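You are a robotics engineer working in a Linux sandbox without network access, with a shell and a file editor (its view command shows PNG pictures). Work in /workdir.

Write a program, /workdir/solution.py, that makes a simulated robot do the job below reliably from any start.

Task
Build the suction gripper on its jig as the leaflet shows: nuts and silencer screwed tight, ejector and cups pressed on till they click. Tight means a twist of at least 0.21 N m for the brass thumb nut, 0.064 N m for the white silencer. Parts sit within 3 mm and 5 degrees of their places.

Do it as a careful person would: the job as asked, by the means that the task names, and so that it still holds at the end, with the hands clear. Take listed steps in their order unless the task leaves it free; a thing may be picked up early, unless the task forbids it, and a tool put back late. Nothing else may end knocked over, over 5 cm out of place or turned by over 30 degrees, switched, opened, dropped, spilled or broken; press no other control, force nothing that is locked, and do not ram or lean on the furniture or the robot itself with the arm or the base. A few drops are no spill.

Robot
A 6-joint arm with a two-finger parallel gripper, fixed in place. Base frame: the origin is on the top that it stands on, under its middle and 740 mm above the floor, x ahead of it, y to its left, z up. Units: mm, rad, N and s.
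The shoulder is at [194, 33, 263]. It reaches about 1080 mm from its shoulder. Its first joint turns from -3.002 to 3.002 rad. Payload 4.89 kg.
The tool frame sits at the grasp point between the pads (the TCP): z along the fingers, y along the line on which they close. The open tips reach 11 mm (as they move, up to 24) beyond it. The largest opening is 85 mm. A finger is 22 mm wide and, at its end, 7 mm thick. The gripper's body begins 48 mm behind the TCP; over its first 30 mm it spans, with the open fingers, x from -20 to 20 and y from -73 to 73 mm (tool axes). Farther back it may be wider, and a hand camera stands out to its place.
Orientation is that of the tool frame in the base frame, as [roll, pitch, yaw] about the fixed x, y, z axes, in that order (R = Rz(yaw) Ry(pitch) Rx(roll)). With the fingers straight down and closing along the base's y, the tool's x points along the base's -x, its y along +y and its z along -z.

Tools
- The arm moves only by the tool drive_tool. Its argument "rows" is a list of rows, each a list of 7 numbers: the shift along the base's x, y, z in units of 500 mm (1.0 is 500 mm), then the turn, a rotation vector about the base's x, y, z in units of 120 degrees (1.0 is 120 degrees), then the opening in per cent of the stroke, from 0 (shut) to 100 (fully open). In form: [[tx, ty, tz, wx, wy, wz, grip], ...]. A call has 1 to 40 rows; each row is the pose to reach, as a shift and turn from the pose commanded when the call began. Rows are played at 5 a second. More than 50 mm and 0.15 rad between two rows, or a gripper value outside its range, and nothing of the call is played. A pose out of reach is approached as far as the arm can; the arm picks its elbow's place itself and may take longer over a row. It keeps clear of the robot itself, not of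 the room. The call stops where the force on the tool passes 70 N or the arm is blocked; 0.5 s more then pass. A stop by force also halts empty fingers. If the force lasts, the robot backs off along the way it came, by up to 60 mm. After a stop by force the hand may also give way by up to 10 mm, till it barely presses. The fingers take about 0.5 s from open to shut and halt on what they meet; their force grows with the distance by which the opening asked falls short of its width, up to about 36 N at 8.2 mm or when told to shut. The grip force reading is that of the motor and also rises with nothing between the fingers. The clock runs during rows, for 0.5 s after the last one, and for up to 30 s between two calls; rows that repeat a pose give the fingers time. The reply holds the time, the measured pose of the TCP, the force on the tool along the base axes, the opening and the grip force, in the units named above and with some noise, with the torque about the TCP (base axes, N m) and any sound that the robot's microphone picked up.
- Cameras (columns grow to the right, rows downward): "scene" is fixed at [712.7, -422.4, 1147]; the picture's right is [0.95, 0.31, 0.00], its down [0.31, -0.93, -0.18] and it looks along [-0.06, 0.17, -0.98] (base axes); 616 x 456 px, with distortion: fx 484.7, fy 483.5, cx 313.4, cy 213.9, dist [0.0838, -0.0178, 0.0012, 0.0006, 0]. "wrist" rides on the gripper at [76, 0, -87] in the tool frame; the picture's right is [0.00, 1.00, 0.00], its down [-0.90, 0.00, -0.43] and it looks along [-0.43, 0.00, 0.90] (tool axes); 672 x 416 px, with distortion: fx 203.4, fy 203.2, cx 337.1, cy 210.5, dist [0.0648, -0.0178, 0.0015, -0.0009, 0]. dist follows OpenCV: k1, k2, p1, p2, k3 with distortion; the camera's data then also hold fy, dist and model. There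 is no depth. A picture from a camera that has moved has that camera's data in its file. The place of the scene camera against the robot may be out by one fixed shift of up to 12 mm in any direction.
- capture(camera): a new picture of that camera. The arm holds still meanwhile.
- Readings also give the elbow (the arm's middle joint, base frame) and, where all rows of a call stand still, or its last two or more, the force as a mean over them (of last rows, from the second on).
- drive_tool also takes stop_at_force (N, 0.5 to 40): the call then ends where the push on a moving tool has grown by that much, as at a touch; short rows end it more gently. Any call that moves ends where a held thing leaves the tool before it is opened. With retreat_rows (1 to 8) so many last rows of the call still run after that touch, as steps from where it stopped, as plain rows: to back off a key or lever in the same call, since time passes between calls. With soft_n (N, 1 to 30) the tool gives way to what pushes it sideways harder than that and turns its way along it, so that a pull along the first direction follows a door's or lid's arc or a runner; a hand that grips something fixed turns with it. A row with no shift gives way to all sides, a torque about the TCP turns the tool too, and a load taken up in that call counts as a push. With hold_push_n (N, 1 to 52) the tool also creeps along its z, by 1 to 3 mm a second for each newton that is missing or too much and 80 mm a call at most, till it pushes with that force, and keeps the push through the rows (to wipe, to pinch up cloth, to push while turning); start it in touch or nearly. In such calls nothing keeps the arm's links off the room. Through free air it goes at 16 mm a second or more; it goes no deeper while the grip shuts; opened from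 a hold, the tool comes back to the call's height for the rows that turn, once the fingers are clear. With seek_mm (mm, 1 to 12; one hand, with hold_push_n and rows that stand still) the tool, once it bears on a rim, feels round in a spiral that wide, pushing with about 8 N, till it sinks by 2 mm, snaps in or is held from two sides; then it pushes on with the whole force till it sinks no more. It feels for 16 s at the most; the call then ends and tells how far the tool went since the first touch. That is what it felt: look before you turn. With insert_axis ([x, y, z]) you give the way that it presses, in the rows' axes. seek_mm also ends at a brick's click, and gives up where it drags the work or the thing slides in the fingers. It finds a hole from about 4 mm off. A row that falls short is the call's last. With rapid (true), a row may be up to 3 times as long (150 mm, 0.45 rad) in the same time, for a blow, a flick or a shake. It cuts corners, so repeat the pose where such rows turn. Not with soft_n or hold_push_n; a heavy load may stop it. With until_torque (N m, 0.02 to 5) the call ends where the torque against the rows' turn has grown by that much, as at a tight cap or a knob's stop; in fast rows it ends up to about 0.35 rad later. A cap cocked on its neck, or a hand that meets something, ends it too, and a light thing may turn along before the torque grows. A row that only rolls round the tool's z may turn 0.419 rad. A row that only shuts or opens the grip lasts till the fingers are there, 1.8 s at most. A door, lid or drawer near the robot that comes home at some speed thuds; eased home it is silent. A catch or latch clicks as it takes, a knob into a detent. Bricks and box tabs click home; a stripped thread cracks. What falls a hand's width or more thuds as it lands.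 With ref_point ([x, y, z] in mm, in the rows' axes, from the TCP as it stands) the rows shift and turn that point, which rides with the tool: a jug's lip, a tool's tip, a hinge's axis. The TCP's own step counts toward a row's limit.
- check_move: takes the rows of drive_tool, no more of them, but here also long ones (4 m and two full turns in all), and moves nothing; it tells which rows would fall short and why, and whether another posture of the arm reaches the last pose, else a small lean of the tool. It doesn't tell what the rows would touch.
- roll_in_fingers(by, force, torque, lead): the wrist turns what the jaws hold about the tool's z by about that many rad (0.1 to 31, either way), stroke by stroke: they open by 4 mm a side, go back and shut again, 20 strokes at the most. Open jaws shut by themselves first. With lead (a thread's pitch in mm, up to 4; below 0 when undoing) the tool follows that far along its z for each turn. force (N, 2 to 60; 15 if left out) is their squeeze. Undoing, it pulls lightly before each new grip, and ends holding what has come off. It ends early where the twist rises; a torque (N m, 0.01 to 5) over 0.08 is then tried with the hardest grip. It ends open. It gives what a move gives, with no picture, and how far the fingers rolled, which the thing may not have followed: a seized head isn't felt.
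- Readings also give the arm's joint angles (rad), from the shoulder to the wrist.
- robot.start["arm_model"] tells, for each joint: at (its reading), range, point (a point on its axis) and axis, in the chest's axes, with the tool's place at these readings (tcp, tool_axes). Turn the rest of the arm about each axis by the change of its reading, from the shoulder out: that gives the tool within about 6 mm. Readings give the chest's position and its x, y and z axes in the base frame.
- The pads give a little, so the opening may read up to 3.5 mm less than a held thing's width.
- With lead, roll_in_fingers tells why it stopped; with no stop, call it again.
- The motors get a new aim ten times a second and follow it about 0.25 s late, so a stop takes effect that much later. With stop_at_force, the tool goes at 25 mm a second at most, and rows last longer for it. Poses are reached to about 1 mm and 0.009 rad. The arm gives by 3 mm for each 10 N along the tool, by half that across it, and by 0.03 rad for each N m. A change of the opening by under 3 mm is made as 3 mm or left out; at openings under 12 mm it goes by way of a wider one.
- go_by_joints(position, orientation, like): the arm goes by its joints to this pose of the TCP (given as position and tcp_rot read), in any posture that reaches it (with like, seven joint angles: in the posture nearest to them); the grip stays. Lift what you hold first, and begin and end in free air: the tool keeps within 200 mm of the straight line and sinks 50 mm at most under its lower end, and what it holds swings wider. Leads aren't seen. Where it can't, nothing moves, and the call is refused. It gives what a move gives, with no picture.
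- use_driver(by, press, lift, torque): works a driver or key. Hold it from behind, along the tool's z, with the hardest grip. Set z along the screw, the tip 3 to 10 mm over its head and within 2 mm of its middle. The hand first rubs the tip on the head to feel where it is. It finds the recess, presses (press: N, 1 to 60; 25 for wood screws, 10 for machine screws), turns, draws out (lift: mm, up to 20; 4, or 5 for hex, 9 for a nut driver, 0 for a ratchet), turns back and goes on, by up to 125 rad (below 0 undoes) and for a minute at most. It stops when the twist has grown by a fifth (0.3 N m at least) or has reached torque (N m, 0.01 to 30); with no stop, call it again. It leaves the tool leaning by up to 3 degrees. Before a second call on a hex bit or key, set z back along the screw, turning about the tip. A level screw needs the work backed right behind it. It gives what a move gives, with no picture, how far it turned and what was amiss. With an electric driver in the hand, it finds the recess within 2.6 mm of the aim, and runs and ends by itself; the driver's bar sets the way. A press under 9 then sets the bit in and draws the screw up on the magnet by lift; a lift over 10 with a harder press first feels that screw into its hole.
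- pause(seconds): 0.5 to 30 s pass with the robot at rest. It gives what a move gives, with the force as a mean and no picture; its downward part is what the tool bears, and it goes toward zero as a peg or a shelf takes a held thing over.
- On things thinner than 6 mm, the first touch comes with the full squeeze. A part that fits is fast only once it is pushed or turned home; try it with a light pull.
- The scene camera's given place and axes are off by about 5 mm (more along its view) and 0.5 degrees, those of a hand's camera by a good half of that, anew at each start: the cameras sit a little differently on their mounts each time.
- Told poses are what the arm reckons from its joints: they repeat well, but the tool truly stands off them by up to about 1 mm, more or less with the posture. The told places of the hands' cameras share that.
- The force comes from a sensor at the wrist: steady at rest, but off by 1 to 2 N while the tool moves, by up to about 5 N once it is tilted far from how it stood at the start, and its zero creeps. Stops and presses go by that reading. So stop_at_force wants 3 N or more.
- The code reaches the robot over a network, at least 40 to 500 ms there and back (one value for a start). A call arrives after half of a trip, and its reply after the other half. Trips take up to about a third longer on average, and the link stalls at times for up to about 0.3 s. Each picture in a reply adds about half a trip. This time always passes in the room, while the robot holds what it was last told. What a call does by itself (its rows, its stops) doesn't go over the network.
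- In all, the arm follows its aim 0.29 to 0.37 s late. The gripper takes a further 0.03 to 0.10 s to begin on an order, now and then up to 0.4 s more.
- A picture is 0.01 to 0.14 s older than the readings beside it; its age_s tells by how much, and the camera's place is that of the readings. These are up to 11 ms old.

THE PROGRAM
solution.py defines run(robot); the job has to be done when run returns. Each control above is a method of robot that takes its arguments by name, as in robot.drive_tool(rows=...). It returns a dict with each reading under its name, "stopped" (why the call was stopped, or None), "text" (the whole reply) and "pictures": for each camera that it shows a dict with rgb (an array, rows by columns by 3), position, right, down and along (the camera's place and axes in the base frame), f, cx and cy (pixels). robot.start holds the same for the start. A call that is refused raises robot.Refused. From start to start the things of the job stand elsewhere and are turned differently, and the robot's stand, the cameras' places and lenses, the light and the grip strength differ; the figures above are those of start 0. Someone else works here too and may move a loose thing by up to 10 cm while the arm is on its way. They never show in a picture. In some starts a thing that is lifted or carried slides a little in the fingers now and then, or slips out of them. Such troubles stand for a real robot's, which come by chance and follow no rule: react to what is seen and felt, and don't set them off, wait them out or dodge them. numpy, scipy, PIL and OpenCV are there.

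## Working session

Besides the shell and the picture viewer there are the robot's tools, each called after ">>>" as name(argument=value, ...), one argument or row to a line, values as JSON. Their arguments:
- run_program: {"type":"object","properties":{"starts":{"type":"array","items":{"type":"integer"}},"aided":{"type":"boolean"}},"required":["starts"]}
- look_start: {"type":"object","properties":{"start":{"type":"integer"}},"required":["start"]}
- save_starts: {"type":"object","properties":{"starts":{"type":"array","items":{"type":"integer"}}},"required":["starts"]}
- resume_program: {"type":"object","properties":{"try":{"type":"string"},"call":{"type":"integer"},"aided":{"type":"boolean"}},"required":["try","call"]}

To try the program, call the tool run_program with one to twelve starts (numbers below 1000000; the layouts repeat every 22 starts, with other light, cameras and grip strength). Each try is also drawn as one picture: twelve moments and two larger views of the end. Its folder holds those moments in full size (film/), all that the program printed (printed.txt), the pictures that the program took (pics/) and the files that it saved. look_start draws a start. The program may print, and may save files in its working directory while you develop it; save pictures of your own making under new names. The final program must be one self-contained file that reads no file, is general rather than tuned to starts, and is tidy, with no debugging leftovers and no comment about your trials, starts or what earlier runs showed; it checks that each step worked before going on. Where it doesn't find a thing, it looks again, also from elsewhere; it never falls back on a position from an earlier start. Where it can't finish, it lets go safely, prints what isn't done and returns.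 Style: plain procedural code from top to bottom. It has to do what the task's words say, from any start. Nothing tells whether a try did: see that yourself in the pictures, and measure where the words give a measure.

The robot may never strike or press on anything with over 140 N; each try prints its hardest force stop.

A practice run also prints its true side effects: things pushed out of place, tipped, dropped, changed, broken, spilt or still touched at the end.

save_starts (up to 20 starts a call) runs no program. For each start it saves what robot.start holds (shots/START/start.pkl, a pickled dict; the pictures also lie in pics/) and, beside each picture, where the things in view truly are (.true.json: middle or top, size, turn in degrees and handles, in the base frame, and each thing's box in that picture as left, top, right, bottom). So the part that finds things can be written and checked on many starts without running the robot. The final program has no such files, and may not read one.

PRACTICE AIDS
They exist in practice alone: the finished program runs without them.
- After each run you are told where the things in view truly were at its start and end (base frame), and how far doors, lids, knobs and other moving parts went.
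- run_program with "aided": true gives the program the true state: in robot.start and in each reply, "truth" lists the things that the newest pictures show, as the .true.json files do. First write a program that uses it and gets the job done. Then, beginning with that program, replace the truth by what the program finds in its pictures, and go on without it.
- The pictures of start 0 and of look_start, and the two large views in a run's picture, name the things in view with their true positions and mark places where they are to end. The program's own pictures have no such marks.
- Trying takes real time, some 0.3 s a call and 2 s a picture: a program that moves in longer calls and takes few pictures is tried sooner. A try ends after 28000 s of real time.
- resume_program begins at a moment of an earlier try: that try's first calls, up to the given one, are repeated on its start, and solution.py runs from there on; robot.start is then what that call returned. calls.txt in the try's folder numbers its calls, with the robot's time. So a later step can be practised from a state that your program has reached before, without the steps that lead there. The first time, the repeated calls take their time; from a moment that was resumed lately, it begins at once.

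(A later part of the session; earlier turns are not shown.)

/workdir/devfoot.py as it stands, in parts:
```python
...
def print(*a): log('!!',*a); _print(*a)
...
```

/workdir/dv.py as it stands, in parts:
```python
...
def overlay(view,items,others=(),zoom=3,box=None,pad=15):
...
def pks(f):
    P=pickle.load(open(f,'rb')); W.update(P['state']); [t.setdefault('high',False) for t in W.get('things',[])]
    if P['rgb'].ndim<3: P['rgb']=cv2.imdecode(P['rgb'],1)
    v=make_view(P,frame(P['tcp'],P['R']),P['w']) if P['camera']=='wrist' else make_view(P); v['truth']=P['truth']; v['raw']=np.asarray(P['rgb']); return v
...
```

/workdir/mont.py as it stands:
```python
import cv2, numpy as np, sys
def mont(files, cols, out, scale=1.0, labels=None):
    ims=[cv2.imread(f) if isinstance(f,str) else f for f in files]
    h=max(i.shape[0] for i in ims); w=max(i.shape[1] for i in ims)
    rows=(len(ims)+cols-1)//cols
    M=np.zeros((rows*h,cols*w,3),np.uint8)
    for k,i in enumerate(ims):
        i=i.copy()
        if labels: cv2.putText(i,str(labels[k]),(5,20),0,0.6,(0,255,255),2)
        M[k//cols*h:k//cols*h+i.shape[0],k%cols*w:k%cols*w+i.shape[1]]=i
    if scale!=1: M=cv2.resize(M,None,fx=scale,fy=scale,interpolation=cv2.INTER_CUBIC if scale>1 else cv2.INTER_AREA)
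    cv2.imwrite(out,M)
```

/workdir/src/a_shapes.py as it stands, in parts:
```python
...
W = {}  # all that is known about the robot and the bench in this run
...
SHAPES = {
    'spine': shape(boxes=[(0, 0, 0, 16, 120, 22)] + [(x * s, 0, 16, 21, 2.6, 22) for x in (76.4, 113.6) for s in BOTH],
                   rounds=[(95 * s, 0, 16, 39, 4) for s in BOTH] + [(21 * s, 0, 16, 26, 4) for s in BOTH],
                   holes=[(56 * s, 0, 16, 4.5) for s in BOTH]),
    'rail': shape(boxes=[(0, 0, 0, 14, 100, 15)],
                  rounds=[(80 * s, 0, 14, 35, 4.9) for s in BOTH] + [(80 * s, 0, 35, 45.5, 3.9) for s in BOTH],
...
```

```bash
cd /workdir && cat src/d_parts.py; cat dv.py | head -40
```

```text
# ---------------------------------------------------------------- finding the parts

BODIES = {kind: [shape(boxes=SHAPES[kind]['boxes'][:1], step=4)['points']] for kind in ('spine', 'rail', 'ejector')}
BODIES.update({kind: [shape(rounds=SHAPES[kind]['rounds'][a:b], step=3)['points'] for a, b in pieces] for kind, pieces in (
    ('nut', [(1, 2)]), ('silencer', [(0, 1), (1, 3)]), ('sleeve', [(0, 1)]), ('cup', [(0, 1), (1, 4)]))})
TILTS = {'nut': (0.3, 0.81, 1.57, 2.85, np.pi), 'silencer': (np.pi / 2, np.pi), 'sleeve': (0.4, np.pi / 2),
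         'cup': (0.45, 0.94, 1.57, 2.2, 2.65, np.pi)}
CELL = 2.5
LEDGES = (40, 56, 70, 82)  # the tops of the jig's blocks, the spine, the rails and the ejector


def body_points(kind):
    """Points around the bulging pieces of a part that have its own colour."""
    return np.concatenate(BODIES[kind])


def middle_of(thing):
    return apply(thing['pose'], SHAPES[thing['kind']]['middle'])


def floor_under(points):
    """The height of the bench, the jig's plate or the board under each point."""
    floor = np.zeros(points.shape[:-1])
    for form, pose in fixtures():
        _, _, _, top, half_x, half_y = form['boxes'][0]
        floor[(np.abs(apply(inverse(pose), points)[..., :2]) < (half_x, half_y)).all(-1)] = top
    return floor


def on_jig(place, margin):
    return (np.abs(apply(inverse(W['jig']), np.r_[place[:2], 0])[:2]) < JIG['half'][:2] + margin).all()


def lowest(kind, pose):
    return apply(pose, SHAPES[kind]['points'])[:, 2].min()


def resting(kind, place, axes, ledge=0):
    """The part's pose with these axes and its middle over the place, lowered until it touches or is down to the ledge."""
    pose = frame(np.r_[place[:2], 0], axes) @ frame(-SHAPES[kind]['middle'])
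    points = apply(pose, SHAPES[kind]['points'][::3])
    return shifted(pose, (np.maximum(floor_under(points), ledge) - points[:, 2]).max() * UP)


def colour_match(kind, pose, views, level=True):
    """How much better the colour suits the part inside its outline than around it, how well the part is seen,
    and the shift, level or not, that would centre it on the patch of colour."""
    total, weight, pull, stiff = 0.0, 0.0, np.zeros(3), np.diag([0.02, 0.02, 1e6 if level else 0.03])
    points = apply(pose, body_points(kind))
    middle, splits = points.mean(0), np.cumsum([len(piece) for piece in BODIES[kind]])[:-1]
    for view in views:
        pixels = project(view, np.concatenate([points, [middle], middle + np.eye(3)]))
        pixels, rates, framed = pixels[:-4], pixels[-3:] - pixels[-4], in_picture(view, pixels).mean()
        if pixels.min() < -90 or framed < 0.3:
            continue
        size = view['focal'][0] / np.linalg.norm(camera(view)[:3, 3] - middle)
        rim = 2 + int(4 * size)
        (left, top), (right, bottom) = np.maximum(pixels.min(0) - rim - 1, 0).astype(int), (pixels.max(0) + rim + 2).astype(int)
        colour, sight = layers(view)[kind][top:bottom, left:right], view['sight'][top:bottom, left:right]
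        mask = np.zeros(colour.shape, np.uint8)
        for piece in np.split(pixels - (left, top), splits):
            cv2.fillConvexPoly(mask, cv2.convexHull(np.int32(8 * piece)), 1, cv2.LINE_8, 3)
        inside = mask * sight
        around = (cv2.dilate(mask, cv2.getStructuringElement(cv2.MORPH_ELLIPSE, (2 * rim + 1,) * 2)) - mask) * sight
        share = (inside.sum() / (mask.sum() + 1) * framed) ** 2 * size * -unit(middle - camera(view)[:3, 3])[2]
        total += share * ((colour * inside).sum() / (inside.sum() + 1) - (colour * around).sum() / (around.sum() + 1))
        weight += share
        patch, own = cv2.moments(colour * (inside + around)), cv2.moments(inside)
        if min(patch['m00'], own['m00']) > 3:
            off = [patch[m] / patch['m00'] - own[m] / own['m00'] for m in ('m10', 'm01')]
            pull, stiff = pull + share * rates @ off / size ** 2, stiff + share * rates @ rates.T / size ** 2
    return total / (weight + 0.05), weight, np.clip(np.linalg.solve(stiff, pull), -8, 8)


def colour_spots(kind, views, centre, reach, ledge):
    """Places (x, y, yaw) near the centre where a patch of the part's size and colour is seen from above."""
    body = body_points(kind)
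    half, height = np.ptp(body, axis=0)[:2] / 2, 0.6 * body[:, 2].max()
    x, y = [np.arange(-r - half[0], r + half[0], CELL) for r in reach]
    grid = apply(centre, np.stack(np.broadcast_arrays(x, y[:, None], 0.0), -1))
    grid[..., 2] = np.maximum(floor_under(grid), ledge) + height
    total, weight = np.zeros(grid.shape[:2]), np.full(grid.shape[:2], 0.02)
    for view in views:
        pixels = project(view, grid)
        seen = in_picture(view, pixels) * sample(view['sight'], pixels) * (200 / np.linalg.norm(grid - camera(view)[:3, 3], axis=2)) ** 2
        total, weight = total + seen * sample(layers(view)[kind], pixels), weight + seen
    span = np.arange(-np.ceil(np.hypot(*half) / CELL) - 5, np.ceil(np.hypot(*half) / CELL) + 6) * CELL
    yaws, answers = np.arange(0, np.pi, np.pi if kind in ROUND else 7 / half[0]), []
    for yaw in yaws:
        spun = (span + 1j * span[:, None]) * np.exp(-1j * yaw)
        out = abs(spun) - half[0] if kind in ROUND else np.maximum(abs(spun.real) - half[0], abs(spun.imag) - half[1])
        inside, around = out < 0, (out > 3) & (out < 11)
        answers.append(cv2.filter2D(np.float32(total / weight), -1, np.float32(inside / inside.sum() - around / around.sum())))
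    best, spots = np.max(answers, 0), []
    while best.max() > 0.17 and len(spots) < 16:
        at = np.unravel_index(np.argmax(best), best.shape)
        spots.append((*grid[at][:2], yaw_of(centre) + yaws[np.argmax([a[at] for a in answers])]))
        best[np.linalg.norm(grid - grid[at], axis=2) < 1.6 * half[1]] = 0
    return spots


def ways_to_lie(kind, yaw):
    """Groups of axes that the part may rest with, one group for each tilt, the upright one first."""
    if kind in ROUND:
        return [[np.eye(3)]] + [[turn(t * heading(h)) for h in np.arange(0, 6.2, 0.39 if t < 3 else 7)] for t in TILTS[kind]]
    rolled = [[turn(yaw * UP) @ turn((roll, 0, 0))] for roll in (0, np.pi / 2, -np.pi / 2)]
    return rolled + (kind == 'ejector') * [[turn(h * UP) @ turn((0, np.pi / 2, 0)) for h in np.arange(0, 3.1, 0.39)]]


def by_its_holes(pose, views):
    """The ejector's pose, turned over if the holes say so: its top has one in the middle, its bottom two."""
    evidence = 0.0
    for view, (side, height) in product(views, ((1, 26), (-1, 0))):
        marks = apply(pose, [(x + dx, 0, height) for x in (-21, 0, 21) for dx in (-1.5, 0, 1.5)])
        pixels, to_eye = project(view, marks), camera(view)[:3, 3] - marks[4]
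        if in_picture(view, pixels).all() and not covered(view, marks).any():
            light = sample(layers(view)['light'], pixels[None]).reshape(3, 3).mean(1)
            evidence += side * max(0, side * unit(to_eye) @ pose[:3, 2]) ** 2 * (light @ (0.5, -1, 0.5)) / np.linalg.norm(to_eye)
    return pose if evidence >= 0 else pose @ frame(26 * UP, turn((np.pi, 0, 0)))


def rated(kind, pose, share, views, bonus=1.0):
    colour = colour_match(kind, pose, views)[0]
    return {'kind': kind, 'pose': pose, 'score': bonus * max(colour, 0) * share ** 0.6, 'colour': colour, 'share': share,
            'placed': False, 'high': False}


def toppled(kind, pose):
    return kind in LONG and tilt_of(pose) > 1


def centred(kind, pose, views, ledge):
    """The pose shifted onto its patch of colour: resting on what is under it or, with no ledge, as high as the views say."""
    for _ in range(2 * (kind not in LONG or toppled(kind, pose))):
        pull = colour_match(kind, pose, views, ledge is not None)[2]
        pose = shifted(pose, pull - (kind in LONG) * (pull @ pose[:3, 0]) * pose[:3, 0])
        pose = pose if ledge is None else resting(kind, apply(pose, SHAPES[kind]['middle']), pose[:3, :3], ledge)
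    return pose


def by_colour(kind, poses, views):
    return sorted(poses, key=lambda pose: -colour_match(kind, pose, views)[0])


def guesses(kind, spot, views, ledge, level):
    """Poses at the spot that suit the colours: the upright one first, then the best of the other ways to lie."""
    middle, tried, bound = SHAPES[kind]['middle'], [], ledge if level else None
    for group in ways_to_lie(kind, spot[2]):
        place = apply(centred(kind, resting(kind, spot, group[0], ledge), views, bound), middle)
        poses = [resting(kind, place, axes, ledge) if level else frame(place, axes) @ frame(-middle) for axes in group]
        poses = by_colour(kind, poses, views)[:4] if level else poses
        tried += by_colour(kind, [centred(kind, pose, views, bound) for pose in poses], views)[:2]
        if colour_match(kind, tried[0], views)[0] < 0.1:
            break
    return tried[:1] + by_colour(kind, tried[1:], views)[:5]


def slopes(thing, views):
    """The poses that suit the colours best where a long part leans on something with one end."""
    pose, middle = thing['pose'], middle_of(thing)
    across = unit(np.cross(pose[:3, 0], UP))
    poses = [shifted(turned(pose, pitch * across, middle), rise * UP) for pitch, rise in product(np.arange(-7, 8) * 0.07, range(-21, 22, 7))]
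    return by_colour(thing['kind'], poses, views)[:8]


def identify(kind, spot, views, others, ledge):
    """The likeliest pose of a part of this kind at the spot, as a thing with a score."""
    form, upright, things = SHAPES[kind], resting(kind, spot, turn(spot[2] * UP), ledge), []
    views = sorted(views, key=lambda view: -colour_match(kind, upright, [view])[1])[:3]
    for pose in guesses(kind, spot, views, ledge, level=True):
        pose, _ = fit(form, pose, views, LYING, others, (8, 6, 5, 4) * toppled(kind, pose) + (3, 2, 2, 1.3))
        pose, share = fit(form, resting(kind, apply(pose, form['middle']), pose[:3, :3], ledge), views, LYING, others, (1, 0.8))
        things.append(rated(kind, pose, share, views, 1.0 if things else 1.06 if kind in ROUND else 1.15))
    best = max(things, key=lambda t: t['score'])
    if kind in LONG and best['score'] > 0.15:
        other_way = best['pose'] @ frame(form['boxes'][0, 3] * UP, turn((0, np.pi, 0)))
        poses, reach = ([best['pose'], other_way], 42) if toppled(kind, best['pose']) else ([best['pose']], 18)
        slid = [fit(form, pose @ frame((x, 0, 0)), views, LYING, others, FINE) for pose in poses for x in range(-reach, reach + 1, 4)]
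        best = max(best, rated(kind, *max(slid, key=lambda found: found[1]), views, 1.15), key=lambda t: t['score'])
    second_sight = sorted([0] + [colour_match(kind, best['pose'], [view])[1] for view in views])[-2]
    if second_sight < 0.3 or best['score'] < 0.1:
        return best
    starts, dice = [best['pose']], np.random.default_rng(0)
    if second_sight > 0.45 and best['share'] < 0.6:
        starts += slopes(best, views) if kind in LONG else guesses(kind, (*middle_of(best)[:2], spot[2]), views, ledge, level=False)
    for attempt in range(30):
        if attempt == len(starts):
            if best['share'] > 0.6:
                break
            spin = np.pi * UP if attempt % 6 == 1 else dice.normal(0, 0.3, 3) * (1 if second_sight > 0.45 else UP)
            starts.append(shifted(turned(best['pose'], spin, middle_of(best)), dice.normal(0, 3.5, 3) * (1, 1, 0)))
        pose, share = fit(form, starts[attempt], views, LOOSE if second_sight > 0.45 else LYING, others, (3, 2, 2) + FINE)
        if (borne(kind, pose, others) if ledge else (kind not in ROUND or tilt_of(pose) > 0.12) and abs(lowest(kind, pose) - 5) < 8):
            best = max(best, rated(kind, pose, share, views, 0.92), key=lambda t: t['score'])
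    return best


def clearance(kind, pose, others):
    """How far the part is from the others at this pose; below zero where it is sunk in one."""
    return min(gap(apply(pose, SHAPES[kind]['points']), others, enough=100.0),
               *(gap(apply(place, form['points']), [(SHAPES[kind], pose)], enough=100.0) for form, place in others))


def borne(kind, pose, others):
    return -4.5 < clearance(kind, pose, others) < 3


def still_there(thing, views):
    """Whether the views leave it open that the thing lies where it was last seen."""
    colour, seen, _ = colour_match(thing['kind'], thing['pose'], views)
    return seen < 0.3 or thing['score'] > 0.3 and colour > 0.35 * min(seen, 1)


def scan(views, centre, reach, astray=None):
    """Finds the loose parts within reach (x, y) of a pose anew and gives them. What the views do not show is kept as it was.

    The kind that has gone astray is also looked for on top of the jig and of what is built.
    """
    fixed = [(form, pose) for form, pose in room() if not any(pose is t['pose'] for t in loose())]
    held = [] if W['held'] is None else [W['held']['kind']]
    placed, found, new = [t for t in W['things'] if t['placed']], [], []

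    def within(place):
        return (np.abs(apply(inverse(centre), np.r_[place[:2], 0])[:2]) < reach).all()

    for ledge in LEDGES * bool(astray and on_jig(centre[:3, 3], max(reach))) + (0,):
        for view in views:
            view['sight'] = clear_sight(view, fixed + [(SHAPES[kind], view['tool'] @ W['in_hand']) for kind in held], max(ledge + 1, 11))
        for kind in [astray] if ledge else [kind for kind in COUNTS if sum(t['kind'] == kind for t in placed) < COUNTS[kind]]:
            for spot in colour_spots(kind, views, centre, reach, ledge):
                taken = [(SHAPES[t['kind']], t['pose']) for t in found if t['score'] > 0.3 and t['kind'] not in ROUND]
                if within(spot) and (on_jig(spot, 20) if ledge else gap(np.array([[*spot[:2], 8]]), taken) > 3):
                    thing = dict(identify(kind, spot, views, fixed, ledge), high=ledge > 0)
                    if kind == 'ejector':
                        thing['pose'] = by_its_holes(thing['pose'], views)
                    if ledge and (thing['score'] < 0.25 or not borne(kind, thing['pose'], fixed)):
                        continue
                    if thing['score'] > 0.35 or clearance(kind, thing['pose'], [(JIG, W['jig'])]) > -4.5:
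                        found.append(thing)
    kept = [t for t in W['things'] if t['placed'] or t is W['held'] or not within(middle_of(t))
            or (t['kind'] != astray if t['high'] else still_there(t, views))]
    for thing in sorted(found, key=lambda t: -t['score']):
        surer = [t for t in kept if t is not W['held'] and t['score'] > thing['score'] + 0.2 and overlap(thing, t) and still_there(t, views)]
        if thing['score'] > 0.15 and not surer and not any(overlap(thing, other) for other in new + placed):
            new.append(thing)
    W['things'] = [t for t in kept if t['placed'] or t is W['held'] or not any(overlap(t, other) for other in new)] + new
    return new


def loose(kind=None):
    return [t for t in W['things'] if not t['placed'] and t is not W['held'] and kind in (None, t['kind'])]


def forget(thing):
    W['things'] = [t for t in W['things'] if t is not thing]


def overlap(one, other):
    """Whether two things would fill much of the same space."""
    for a, b in ((one, other), (other, one)):
        core = SHAPES[a['kind']]['middle'] + 0.6 * (body_points(a['kind'])[::4] - SHAPES[a['kind']]['middle'])
        if (distance(SHAPES[b['kind']], apply(inverse(b['pose']) @ a['pose'], core)) < 0).mean() > 0.15:
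            return True
    return np.linalg.norm(middle_of(one) - middle_of(other)) < 14
import pickle, json, glob, sys, time
from mont import mont
for _f in sorted(glob.glob('/workdir/src/[a-y]_*.py')): exec(compile(open(_f).read(),_f,'exec'),globals())
W['eye']=np.eye(4)
np.set_printoptions(suppress=True,precision=2,linewidth=170)
def pk(f):
    P=pickle.load(open(f,'rb')); return make_view(P,frame(P['tcp'],P['R']),P['w'])
def overlay(view,items,others=(),zoom=3,box=None,pad=15):
    E=[seen_edges(f,p,view,others)[1] for f,p in items]; A=np.concatenate(E+[np.zeros((0,2))])
    if box is None:
        if len(A)==0: return np.zeros((50,50,3),np.uint8)
        box=np.r_[np.maximum(A.min(0)-pad,0),A.max(0)+pad].astype(int)
    im=view['image'][box[1]:box[3],box[0]:box[2],::-1].clip(0,255).astype(np.uint8)
    if zoom>20: zoom=zoom/max(im.shape[:2])
    im=cv2.resize(im,None,fx=zoom,fy=zoom,interpolation=cv2.INTER_CUBIC)
    for k,e in enumerate(E):
      for u in e: cv2.circle(im,tuple(np.round(((u-box[:2]+.5)*zoom-.5)*8).astype(int)),6,[(0,255,0),(255,0,255),(0,255,255)][k%3],-1,cv2.LINE_AA,3)
    return im
def pp(T): return f"{T[:3,3].round(2)} yaw {np.degrees(yaw_of(T)):.2f} ax {T[:3,2].round(3)}"
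def pks(f):
    P=pickle.load(open(f,'rb')); W.update(P['state']); [t.setdefault('high',False) for t in W.get('things',[])]
    if P['rgb'].ndim<3: P['rgb']=cv2.imdecode(P['rgb'],1)
    v=make_view(P,frame(P['tcp'],P['R']),P['w']) if P['camera']=='wrist' else make_view(P); v['truth']=P['truth']; v['raw']=np.asarray(P['rgb']); return v
def crop(v,point,half=45,zoom=4):
    u=np.round(project(v,np.array(point,float))).astype(int); im=cv2.copyMakeBorder(v['raw'][...,::-1].copy(),200,200,200,200,0)
    return cv2.resize(im[u[1]+200-half:u[1]+200+half,u[0]+200-half:u[0]+200+half],None,fx=zoom,fy=zoom,interpolation=cv2.INTER_CUBIC)
import kin
def true_things(s):
    out=[]
    for t in kin.truth(s%22):
        k=t['name'].split()[-1]; c=np.array(t['centre'],float); yaw=np.radians(t['yaw'])
        if k not in SHAPES: continue
        if t['tilt']<5: pose=flat(c[0],c[1],t['foot_top_z'][0],yaw+(np.pi/2 if k=='rail' else 0))
        else: pose=frame(c,turn(swing(UP,heading(yaw+np.pi))*t['tilt']/90))@frame(-SHAPES[k]['middle'])
        out.append({'kind':k,'pose':pose,'tilt':t['tilt'],'c':c})
    return out
def true_leaflet(s):
    L=[t for t in kin.truth(s%22) if t['name']=='leaflet']
    return flat(*L[0]['centre'][:2],0,np.radians(L[0]['yaw']))@flat(0,-96) if L else None
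```

```bash
cd /workdir && grep -n -A14 'pick silencer' runs/046_start172/log.txt | cut -c1-230 | head -70
```

```text
236:  pick silencer[ 979 -191   19] T90 0.36=0.61*0.41  tool [ 972.2 -205.1   36. ] y-117.1 ax[ 0.26  0.5  -0.83] open 34
237-      #348 drive 9  t643.5 p[972.1, -205.8, 85.7] F[-1.5, -0.3, -0.9] w34.5/0.1
238-      #349 drive 1  t644.7 p[972.1, -205.7, 85.8] F[-1.6, -0.5, -0.9] w34.5/0.2
239-      #350 capture
240-  colour silencer 0.47 [ 983.5 -173.8   18.8] y-15.0 ax[-0.26 -0.97 -0.  ] 
241-      #351 drive 1  t646.7 p[973.2, -204.6, 56.4] F[-1.0, -0.5, -0.7] w34.5/0.1
242-      #352 drive 4 [6] t648.6 p[973.5, -204.9, 36.5] F[-1.1, -0.2, -0.7] w34.5/0.0
243-      #353 drive 3  t650.4 p[973.5, -205.0, 36.3] F[-1.1, -0.3, -0.6] w22.1/34.1
244-  picked w22.1 in_hand [-17.2  -0.   33. ] y-104.7 ax[ 0.83  0.   -0.56]
245-      #354 drive 3  t652.0 p[973.7, -205.0, 85.9] F[-1.2, -0.4, -0.8] w22.1/34.0
246-      #358 drive 20  t662.8 p[420.8, -35.2, 131.6] F[0.3, 0.3, -0.6] w22.1/1.5
247-!! Trying again: the silencer has left the fingers.
248-      #359 drive 3  t664.6 p[420.9, -35.2, 131.5] F[0.2, 0.3, -0.4] w28.1/0.1
249-      #363 drive 11  t669.6 p[390.7, -4.2, 165.7] F[-0.2, -0.6, -1.0] w85.1/0.1
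250-      #364 drive 1  t670.9 p[390.7, -4.2, 165.7] F[0.1, -0.4, -0.6] w85.1/0.1
--
308:  pick silencer[530 -17  21] T90 0.44=0.70*0.46  tool [512.9  -7.4  36.8] y143.6 ax[ 0.58 -0.43 -0.7 ] open 34
309-      #454 drive 10  t907.5 p[512.0, -8.0, 87.0] F[-0.9, -1.1, -1.0] w34.0/0.0
310-      #455 drive 1  t908.8 p[512.2, -8.0, 87.1] F[-1.1, -0.8, -0.8] w34.0/0.1
311-      #456 capture
312-  colour silencer 0.37 [547.7 -16.5  21.1] y93.1 ax[-1.   -0.06  0.  ] 
313-      #457 drive 1  t910.8 p[513.3, -8.3, 56.6] F[-0.9, -1.1, -0.9] w34.0/0.1
314-      #458 drive 4 [6] t912.6 p[513.5, -8.2, 37.2] F[-0.6, -0.7, 0.1] w34.0/0.0
315-      #459 drive 3  t914.6 p[512.7, -6.8, 38.6] F[-3.5, 3.2, 5.3] w23.2/34.0
316-  picked w23.2 in_hand [-13.5  -0.   39.5] y176.8 ax[ 0.69  0.   -0.72]
317-      #460 drive 3  t916.2 p[513.4, -8.6, 83.4] F[-0.8, -1.3, -0.9] w0.0/27.9 stopped in row 3: the held thing left the tool
318-!! Trying again: the silencer has left the fingers.
319-      #461 drive 3  t918.1 p[513.3, -8.5, 83.5] F[-0.8, -1.0, -1.2] w28.1/0.1
320-      #462 drive 5  t920.1 p[513.5, -8.6, 133.4] F[-0.5, -0.8, -1.0] w28.1/0.1
321-      #466 drive 8  t924.5 p[482.6, 22.8, 166.1] F[0.3, -0.4, -0.6] w85.1/0.1
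322-      #467 drive 1  t925.7 p[482.7, 22.7, 165.9] F[0.2, -0.6, -0.6] w85.1/0.0
--
385:  pick silencer[541  -2  21] T90 0.44=0.72*0.43  tool [521.8   2.7  36.5] y159.6 ax[ 0.67 -0.25 -0.7 ] open 40
386-      #564 drive 12  t1165.6 p[520.9, 2.8, 86.5] F[-0.3, -0.6, -0.7] w39.6/0.0
387-      #565 drive 1  t1166.8 p[521.0, 2.7, 86.1] F[-0.4, -0.8, -0.9] w39.6/0.0
388-      #566 capture
389-  colour silencer 0.40 [557.7   2.9  20.8] y-72.4 ax[-0.95 -0.3  -0.  ] 
390-      #567 drive 1  t1168.9 p[521.8, 2.2, 56.5] F[-0.9, -0.8, -1.2] w39.6/0.1
391-      #568 drive 1  t1170.2 p[522.6, 2.7, 56.2] F[-0.6, -0.9, -1.8] w39.6/0.1
392-      #569 drive 4 [6] t1172.0 p[523.1, 2.8, 36.9] F[-0.8, -1.0, -0.8] w39.6/0.1
393-      #570 drive 3  t1174.1 p[523.0, 2.8, 37.2] F[-0.6, -1.0, 0.1] w22.3/33.7
394-  picked w22.3 in_hand [-13.3  -0.   37.3] y-152.1 ax[ 0.7   0.   -0.72]
395-      #571 drive 3  t1175.8 p[522.5, 2.5, 85.9] F[-0.7, -1.1, -1.8] w22.3/33.7
396-      #574 drive 20  t1184.5 p[371.4, -46.6, 86.1] F[0.1, 0.4, -0.4] w22.3/33.9
397-      #575 drive 1  t1185.7 p[371.5, -46.8, 86.1] F[0.1, 0.0, -0.3] w22.3/33.6
398-      #576 capture
399-  in_hand moved [-1.   0.1  0. ] [-0.  0. -0.] 
```

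```bash
cd /workdir && ls runs/046_start172/v0*.pkl | sed 's/.*v0//;s/.pkl//' | tr '\n' ' '; cat > t70.py <<'E'
from dv import *
import sys
fs=sorted(glob.glob('runs/046_start172/v0*.pkl'))
sel=[f for f in fs if 360<int(f[-8:-4])<400][:6]
ims=[]
for f in sel:
    v=pks(f); ims.append(v['raw'][...,::-1])
while len(ims)%2: ims.append(ims[0]*0)
cv2.imwrite('v/a.png',np.vstack([np.hstack(ims[i:i+2]) for i in range(0,len(ims),2)]))
print(sel)
E
python3 t70.py
```

```text
001 009 015 021 027 033 039 045 051 057 063 069 075 081 087 095 101 109 119 132 138 146 158 173 179 187 197 212 218 226 238 253 259 267 276 289 296 305 315 330 336 342 350 365 371 377 383 389 397 403 409 417 423 429 437 443 449 456 468 474 480 486 492 500 506 512 520 526 532 540 546 552 559 566 576 586 597 603 611 617 623 631 637 643 ['runs/046_start172/v0365.pkl', 'runs/046_start172/v0371.pkl', 'runs/046_start172/v0377.pkl', 'runs/046_start172/v0383.pkl', 'runs/046_start172/v0389.pkl', 'runs/046_start172/v0397.pkl']
```

View /workdir/v/a.png

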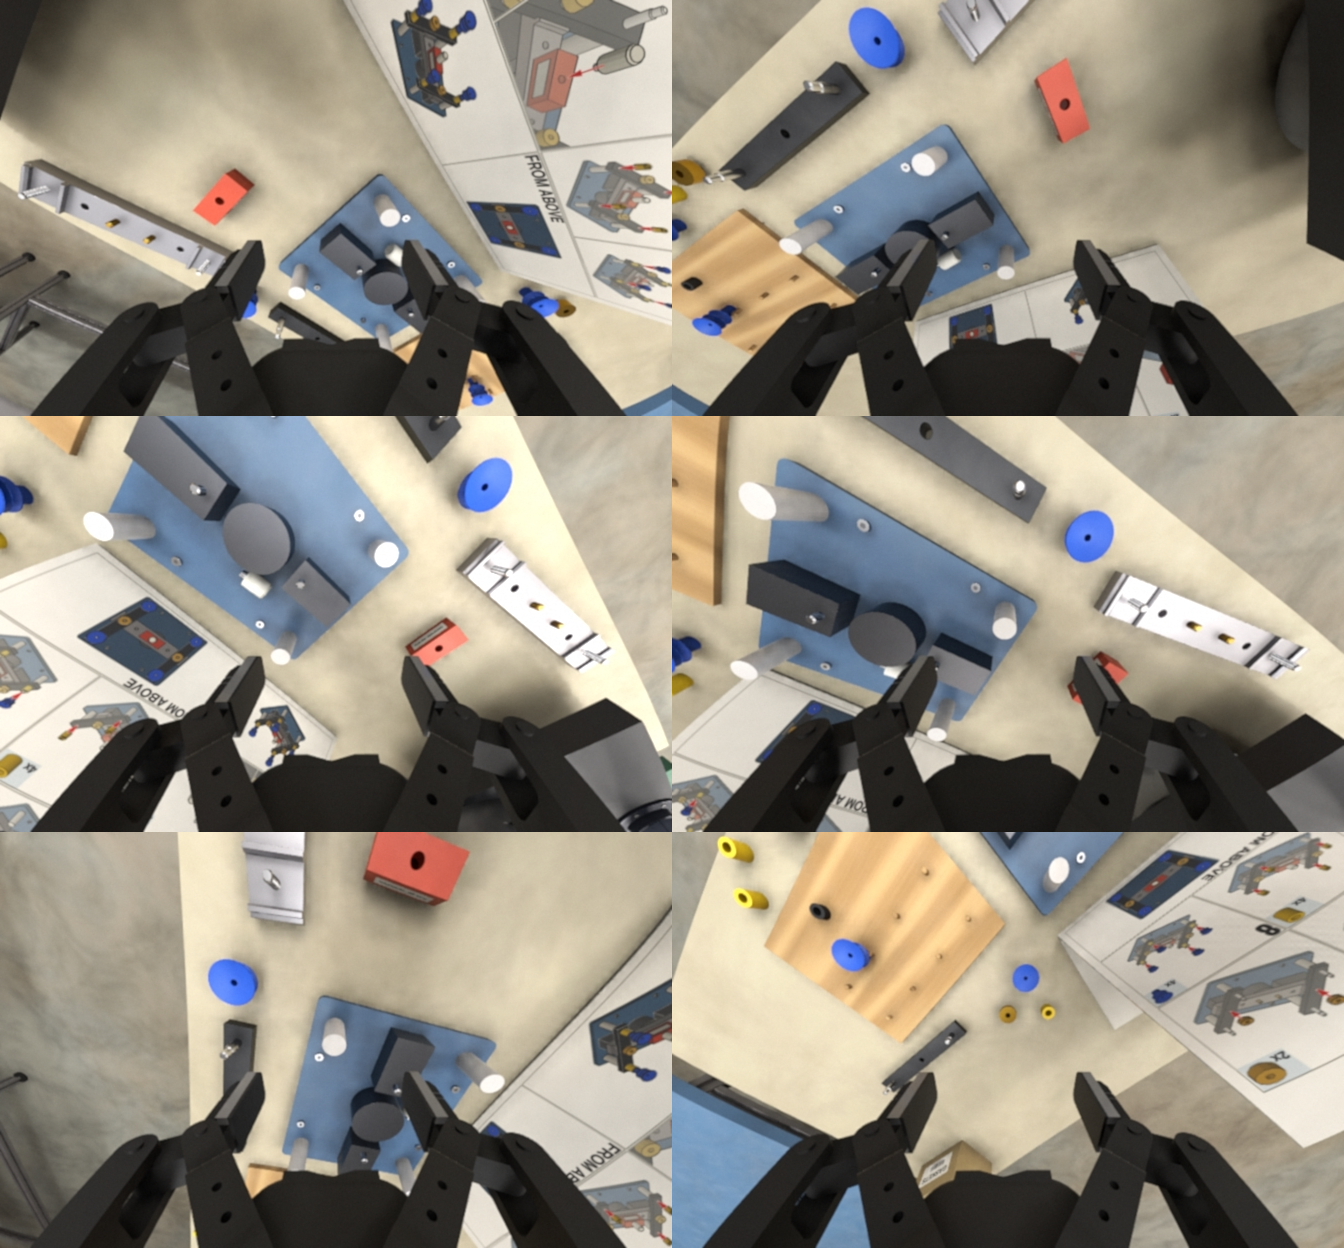

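```bash
cd /workdir && sed -n 399,425p runs/046_start172/log.txt | cut -c1-200; echo; grep -v '^      #' runs/046_start158/log.txt | grep -n -B6 -A8 '^!!' | cut -c1-260 | head -70
```

```text
  in_hand moved [-1.   0.1  0. ] [-0.  0. -0.] 
      #577 drive 1  t1187.5 p[370.7, -46.3, 86.4] F[0.3, 0.5, -0.9] w22.3/33.9
      #578 drive 1  t1188.8 p[370.8, -46.3, 86.3] F[0.4, 0.4, -0.7] w22.3/34.1
      #579 drive 9 [5] t1191.6 p[371.4, -46.7, 45.0] F[0.2, 0.8, -0.3] w22.3/33.3
      #580 drive 10 [3.5] t1193.1 p[371.5, -46.8, 44.5] F[0.7, 0.6, 0.6] w22.3/33.9 stopped in row 3: FORCE
!! Trying again: something lies where the silencer was to go.
      #581 drive 5  t1195.2 p[371.1, -46.6, 94.6] F[0.4, 0.5, -1.2] w22.3/33.9
      #584 drive 7  t1200.5 p[348.4, 47.0, 86.5] F[1.6, 0.5, -0.8] w22.3/33.4
      #585 drive 1  t1201.7 p[348.5, 47.0, 86.5] F[1.7, 1.1, -0.6] w22.3/33.6
      #586 capture
  in_hand moved [-0.1  0.   0. ] [-0.  0. -0.] 
      #587 drive 1  t1203.6 p[348.5, 47.0, 86.5] F[1.5, 1.0, -0.5] w22.3/33.9
      #588 drive 9 [5] t1206.4 p[348.2, 47.3, 44.7] F[0.9, 1.4, 0.3] w22.3/34.0
      #589 drive 10 [3.5] t1207.8 p[348.3, 47.2, 44.7] F[1.0, 1.2, 0.8] w22.3/34.1 stopped in row 2: FORCE
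  let go silencer [338.6  59.3   7.9] y-72.0 ax[-0.    0.01  1.  ] tool ax [-0.44  0.54 -0.72]
      #590 drive 3  t1209.5 p[348.3, 47.2, 44.6] F[1.0, 1.2, -0.1] w32.0/0.1
      #591 drive 4  t1211.3 p[348.3, 47.0, 94.9] F[1.1, 1.1, -0.8] w32.0/0.0
      #595 drive 9  t1218.0 p[450.4, 22.2, 131.3] F[0.7, -0.1, -1.3] w85.1/0.0
      #596 drive 1  t1219.3 p[450.3, 22.2, 131.2] F[0.4, 0.1, -1.5] w85.1/0.0
      #597 capture
      #601 drive 16  t1225.6 p[452.1, 14.3, 131.0] F[0.6, 0.4, -1.1] w85.1/0.0
      #602 drive 1  t1226.8 p[452.1, 14.4, 131.0] F[0.4, 0.3, -0.9] w85.1/0.1
      #603 capture
  scan: silencer[454  20  46] T180 0.45=0.72*0.53 
  drag silencer[454  20  46] T180 0.45=0.72*0.53  None
!! Trying again: there is no room to move the silencer.
      #604 drive 3  t1259.0 p[452.1, 14.4, 131.0] F[0.6, 0.0, -0.9] w85.1/0.0

28-  let go sleeve [ 489.5 -101.1   -0.4] y-0.3 ax[ 0. -0.  1.] tool ax [-0. -0. -1.]
29-  scan: cup[ 953 -320   25] T0 0.63=0.84*0.56 
30-  pick cup[ 953 -320   25] T0 0.63=0.84*0.56  tool [ 950.7 -320.6   44.7] y-165.0 ax[ 0.19  0.05 -0.98] open 52
31-  colour cup 0.84 [ 953.3 -319.9    8.4] y-0.7 ax[ 0. -0.  1.] 
32-  picked w26.5 in_hand [ 5.1 -0.  37.7] y-164.3 ax[-0.2   0.   -0.98]
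33-  in_hand moved [ 0.4 -0.   0. ] [ 0. -0. -0.] 
34:!! Trying again: something lies where the cup was to go.
35-  in_hand moved [0.1 0.  0. ] [-0. -0.  0.] 
36-  let go cup [429.1 -11.1   6. ] y-150.4 ax[-0.  0.  1.] tool ax [-0.14 -0.15 -0.98]
37-  scan: sleeve[ 518 -222   21] T0 0.75=0.88*0.69 
38-  pick sleeve[ 518 -222   21] T0 0.75=0.88*0.69  tool [ 517.8 -221.8   39.3] y160.0 ax[-0. -0. -1.] open 33
39-  colour sleeve 0.88 [ 517.7 -221.6   10.1] y-0.2 ax[-0.  0.  1.] 
40-  picked w19.1 in_hand [-0.   0.  28.7] y160.1 ax[-0. -0. -1.]
41-  in_hand moved [0.4 0.  0. ] [ 0. -0. -0.] 
42-  let go sleeve [339.8 -71.9  -0.1] y-0.2 ax[-0. -0.  1.] tool ax [ 0.01 -0.   -1.  ]
--
167-  scan: cup[ 552 -490   17] T0 0.77=0.87*0.74 
168-  pick cup[ 552 -490   17] T0 0.77=0.87*0.74  tool [ 551.5 -490.4   36.6] y105.0 ax[ 0.  0. -1.] open 52
169-  colour cup 0.86 [ 551.7 -490.3   -0. ] y0.0 ax[-0. -0.  1.] 
170-  picked w26.9 in_hand [ 0.6 -0.  38.5] y105.2 ax[ 0.  0. -1.]
171-  in_hand moved [ 0.2 -0.   0. ] [-0. -0. -0.] 
172-  feel cup [ 455.4 -390.9  130.6] y105.2 ax[-0.  0. -1.]
173:!! Trying again: the cup meets something above its place.
174:!! Trying again: the cup has left the fingers.
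175-  scan: 
176-  scan: 
177-  left_at cup None None
178-  scan: cup[430 -11  17] T0 0.77=0.87*0.75 
179-  pick cup[430 -11  17] T0 0.77=0.87*0.75  tool [429.7 -11.   36.7] y-120.0 ax[ 0. -0. -1.] open 52
180-  colour cup 0.86 [429.8 -10.8   0. ] y-1.7 ax[-0.  0.  1.] 
181-  picked w26.5 in_hand [-0.5  0.  38.2] y-118.1 ax[-0. -0. -1.]
182-  in_hand moved [-0.3 -0.   0. ] [-0.  0.  0.] 
--
204-  in after 4 calls at [-2.1 -0.6  0.2]
205-  let go cup [ 644.6 -391.    90.6] y-29.8 ax[0.01 0.01 1.  ] tool ax [-0.   -0.01 -1.  ]
206-  colour cup 0.87 [ 645.5 -390.1   92. ] y-29.3 ax[0. 0. 1.] 
207-== mount cup call 1013 t1715.8 real 2550
208-  scan: 
209-  scan: 
210:!! Trying again: no loose cup is to be found.
211-  scan: 
212-  scan: 
213:!! Trying again: no loose cup is to be found.
214-  scan: 
215-  scan: 
216:!! Trying again: no loose cup is to be found.
217:!! Giving up: no loose cup is to be found.
218-== carry_leaflet  call 1445 t2051.7 real 3007
219-  leaflet True [791.8 -89.1   1.1] y7.9 ax[-0. -0.  1.] -> [791.9 -89.2   1.5] y7.8 ax[-0.01 -0.    1.  ]
220-  leaflet True [472.6 -91.    0. ] y7.7 ax[0. 0. 1.] -> [472.4 -88.6   0.2] y8.0 ax[ 0. -0.  1.]
221:!! Not fitted: 1 x cup.
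222-real 3075.3294007778168
```

```bash
cd /workdir && n=$(grep -n 'meets something above' runs/046_start158/log.txt | cut -d: -f1); sed -n "$((n-16)),$((n+14))p" runs/046_start158/log.txt | cut -c1-200; echo ------; n=$(grep -n 'something lies' runs/046_start158/log.txt | cut -d: -f1); sed -n "$((n-6)),$((n+12))p" runs/046_start158/log.txt | cut -c1-200; echo -----; n=$(grep -n 'meets something above' runs/046_start162/log.txt | cut -d: -f1); sed -n "$((n-14)),$((n+28))p" runs/046_start162/log.txt | cut -c1-200
```

```text
  pick cup[ 552 -490   17] T0 0.77=0.87*0.74  tool [ 551.5 -490.4   36.6] y105.0 ax[ 0.  0. -1.] open 52
      #846 drive 3  t1506.7 p[551.3, -491.0, 86.2] F[0.8, 0.1, 0.5] w52.4/0.1
      #847 drive 1  t1507.7 p[551.4, -490.9, 86.5] F[0.5, 0.1, 0.7] w52.4/0.0
      #848 capture
  colour cup 0.86 [ 551.7 -490.3   -0. ] y0.0 ax[-0. -0.  1.] 
      #849 drive 1  t1509.0 p[551.4, -490.6, 56.8] F[0.2, 0.3, 0.8] w52.4/0.0
      #850 drive 4 [6] t1510.6 p[551.3, -490.5, 36.3] F[0.5, 0.1, 0.6] w52.4/0.1
      #851 drive 3  t1512.2 p[551.7, -491.1, 38.5] F[0.1, 1.3, 4.3] w26.9/30.4
  picked w26.9 in_hand [ 0.6 -0.  38.5] y105.2 ax[ 0.  0. -1.]
      #852 drive 3  t1514.3 p[551.5, -490.7, 86.6] F[0.4, 0.3, -0.3] w26.9/30.2
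      #854 drive 6  t1516.8 p[455.2, -391.2, 169.2] F[1.0, 0.1, 0.1] w26.9/29.8
      #855 drive 1  t1517.7 p[455.4, -391.3, 169.1] F[0.9, 0.2, -0.6] w26.9/29.8
      #856 capture
  in_hand moved [ 0.2 -0.   0. ] [-0. -0. -0.] 
  feel cup [ 455.4 -390.9  130.6] y105.2 ax[-0.  0. -1.]
      #857 drive 1 [6] t1519.6 p[459.2, -390.7, 155.9] F[0.5, 0.4, 1.9] w26.9/29.7 stopped in row 1: FORCE
!! Trying again: the cup meets something above its place.
      #858 drive 5  t1521.4 p[459.0, -390.4, 205.3] F[0.7, 0.2, -0.8] w26.9/29.3
      #861 drive 7  t1523.8 p[369.7, -450.8, 112.8] F[0.9, 0.2, -0.3] w0.0/24.8 heard: thud, thud stopped in row 5: the held thing left the tool
!! Trying again: the cup has left the fingers.
      #862 drive 3  t1525.5 p[369.7, -450.7, 112.7] F[1.0, 0.1, 0.1] w46.0/0.0 heard: thud, thud, thud, thud
      #866 drive 4  t1527.8 p[358.3, -406.6, 165.6] F[0.4, 0.5, -0.2] w84.9/0.0
      #867 drive 1  t1528.7 p[358.3, -406.7, 165.5] F[0.9, 0.2, -0.2] w84.9/0.2
      #868 capture
      #872 drive 17  t1533.7 p[330.8, -472.6, 165.2] F[0.3, 0.0, -0.3] w84.9/0.1
      #873 drive 1  t1534.7 p[330.9, -472.5, 165.3] F[0.5, 0.1, -0.4] w84.9/0.1
      #874 capture
      #878 drive 21  t1540.5 p[390.0, -458.6, 165.5] F[0.7, 0.1, 0.1] w84.9/0.0
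      #879 drive 10  t1543.3 p[414.8, -450.7, 166.0] F[0.7, 0.2, 0.1] w84.9/0.1
      #880 drive 1  t1544.2 p[414.8, -450.8, 166.0] F[0.6, 0.2, 0.4] w84.9/0.1
      #881 capture
------
      #315 drive 1  t388.1 p[757.4, -190.3, 87.6] F[0.5, -0.6, 0.6] w26.5/29.6
      #316 drive 1  t389.1 p[758.5, -190.8, 88.5] F[0.0, -0.2, -0.2] w26.5/29.8
      #317 drive 1  t390.1 p[757.9, -189.6, 88.4] F[0.1, -0.4, 0.0] w26.5/29.6
      #318 drive 1  t391.1 p[757.8, -190.8, 87.2] F[0.3, -0.5, 0.1] w26.5/29.6
      #319 drive 9 [5] t393.6 p[758.0, -190.4, 46.4] F[-0.1, -0.3, 0.2] w26.5/30.2
      #320 drive 10 [3.5] t395.1 p[757.9, -190.4, 44.1] F[-0.2, -0.4, 0.8] w26.5/30.0 stopped in row 4: FORCE
!! Trying again: something lies where the cup was to go.
      #321 drive 5  t396.9 p[757.4, -190.2, 93.6] F[-0.1, -0.6, 0.2] w26.5/30.3
      #324 drive 22  t404.9 p[435.8, -11.5, 200.9] F[-0.2, 0.8, -0.7] w26.5/30.0
      #325 drive 4  t406.5 p[430.1, -9.5, 88.2] F[-0.2, 1.2, -0.9] w26.5/29.9
      #326 drive 1  t407.4 p[430.1, -9.5, 88.2] F[-0.4, 0.9, -0.6] w26.5/29.9
      #327 capture
  in_hand moved [0.1 0.  0. ] [-0. -0.  0.] 
      #328 drive 1  t408.7 p[430.1, -9.5, 88.2] F[-0.3, 1.0, -0.5] w26.5/29.4
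      #329 drive 1  t409.6 p[431.0, -10.3, 88.3] F[-0.4, 1.0, -0.7] w26.5/29.5
      #330 drive 1  t410.6 p[431.1, -10.2, 88.3] F[-0.9, 0.9, -0.6] w26.5/29.8
      #331 drive 1  t411.6 p[430.1, -9.8, 87.1] F[-0.5, 0.4, -0.8] w26.5/29.5
      #332 drive 9 [5] t414.2 p[430.2, -9.5, 45.4] F[-0.4, 0.9, 0.0] w26.5/29.9
      #333 drive 10 [3.5] t415.5 p[430.4, -9.5, 44.0] F[-0.2, 1.2, -0.1] w26.5/29.5 stopped in row 4: FORCE
-----
      #1140 capture
  colour cup 0.87 [ 740.6 -138.2    0. ] y-0.6 ax[-0.  0.  1.] 
      #1141 drive 1  t2017.1 p[740.8, -137.0, 56.9] F[0.3, -0.3, 1.1] w52.4/0.1
      #1142 drive 1  t2018.1 p[740.8, -138.4, 56.2] F[0.5, -0.4, 0.7] w52.4/0.0
      #1143 drive 4 [6] t2019.6 p[741.4, -138.4, 36.3] F[1.0, 0.0, 0.7] w52.4/0.0
      #1144 drive 3  t2021.1 p[741.1, -138.1, 37.8] F[-0.2, 0.6, 4.8] w26.4/30.8
  picked w26.4 in_hand [ 0.6  0.  37.8] y165.6 ax[-0. -0. -1.]
      #1145 drive 3  t2022.4 p[740.7, -138.1, 86.0] F[0.6, 0.7, -0.5] w26.4/30.9
      #1147 drive 9  t2025.3 p[595.8, -340.8, 168.8] F[1.1, 0.7, 0.2] w26.8/29.4
      #1148 drive 1  t2026.3 p[596.1, -340.4, 168.5] F[1.1, 0.5, 0.1] w26.8/29.0
      #1149 capture
  in_hand moved [ 0.8 -0.   0. ] [-0.  0.  0.] 
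  feel cup [ 595.7 -341.5  129.8] y150.2 ax[ 0. -0. -1.]
      #1150 drive 1 [6] t2028.1 p[598.1, -336.9, 155.1] F[0.9, -0.1, 2.1] w26.8/29.6 stopped in row 1: FORCE
!! Trying again: the cup meets something above its place.
      #1151 drive 5  t2029.8 p[598.0, -337.2, 205.1] F[0.8, -0.4, -0.2] w26.8/30.0
      #1154 drive 9  t2033.1 p[741.3, -139.2, 87.4] F[0.1, 0.2, 0.1] w26.8/29.9
      #1155 drive 1  t2034.0 p[741.2, -139.4, 87.6] F[0.1, 0.1, 0.3] w26.8/29.2
      #1156 capture
  in_hand moved [0.1 0.  0. ] [ 0. -0. -0.] 
      #1157 drive 1  t2035.1 p[741.2, -139.4, 87.5] F[0.3, 0.2, 0.1] w26.8/29.4
      #1158 drive 9 [5] t2037.6 p[741.3, -139.5, 53.3] F[0.3, 0.3, 1.6] w26.8/29.3 stopped in row 9: FORCE
!! Trying again: something lies where the cup was to go.
      #1159 drive 5  t2039.3 p[741.1, -139.4, 103.2] F[0.7, 0.5, -0.1] w26.8/29.8
      #1162 drive 5  t2041.8 p[831.3, -138.4, 87.7] F[0.1, -0.2, -0.2] w26.8/29.1
      #1163 drive 1  t2042.7 p[831.3, -138.5, 87.8] F[0.0, 0.0, -0.2] w26.8/29.5
      #1164 capture
  in_hand moved [0.1 0.  0. ] [ 0. -0.  0.] 
      #1165 drive 1  t2043.8 p[831.3, -138.5, 87.7] F[-0.1, 0.2, -0.4] w26.8/29.4
      #1166 drive 9 [5] t2046.3 p[831.4, -138.6, 53.4] F[0.7, 0.1, 1.6] w26.8/29.4 stopped in row 9: FORCE
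  let go cup [ 829.9 -138.5   15.6] y14.6 ax[ 0. -0.  1.] tool ax [ 0.  0. -1.]
      #1167 drive 3  t2047.9 p[831.4, -138.6, 53.3] F[0.6, 0.4, 0.7] w50.8/0.1
      #1168 drive 4  t2049.4 p[831.6, -138.7, 103.2] F[0.6, 0.0, 0.0] w50.8/0.0
      #1172 drive 10  t2052.7 p[588.9, -338.1, 192.7] F[1.0, 0.3, 0.2] w85.2/0.0
      #1173 drive 1  t2053.6 p[589.2, -338.0, 192.6] F[1.2, 0.6, 0.3] w85.2/0.1
      #1174 capture
      #1178 drive 16  t2058.2 p[593.7, -347.3, 192.3] F[0.0, 0.8, 0.1] w85.2/0.0
      #1179 drive 1  t2059.1 p[593.6, -347.3, 192.3] F[0.0, 0.5, -0.2] w85.2/0.1
      #1180 capture
  scan: 
  left_at cup None None
      #1184 drive 10  t2064.2 p[831.3, -144.5, 116.2] F[0.0, -0.5, 0.8] w85.2/0.1
      #1185 drive 1  t2065.1 p[831.3, -144.5, 116.1] F[0.1, -0.6, 0.6] w85.2/0.2
```

```bash
cd /workdir && cat > t71.py <<'E'
from dv import *
ims=[]
for f in ['046_start158/v0856','046_start158/v0327','046_start162/v1149','046_start162/v1156','046_start162/v1164']+sys.argv[1:]:
    v=pks('runs/'+f+'.pkl')
    box=np.array([270,190,410,350])
    a=cv2.resize(v['raw'][box[1]:box[3],box[0]:box[2],::-1],None,fx=2.2,fy=2.2,interpolation=cv2.INTER_CUBIC)
    b=overlay(v,[(SHAPES['cup'],v['tool']@W['in_hand'])],box=box,zoom=2.2)
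    ims.append(np.vstack([a,b]))
cv2.imwrite('v/a.png',np.hstack(ims))
E
grep -B1 'in_hand moved' runs/046_start162/log.txt | tail -9 | cut -c1-80
```

```text
--
      #1164 capture
  in_hand moved [0.1 0.  0. ] [ 0. -0.  0.] 
--
      #1205 capture
  in_hand moved [0.2 0.  0. ] [ 0. -0.  0.] 
--
      #1244 capture
  in_hand moved [-0.  0.  0.] [-0.  0. -0.] 
```

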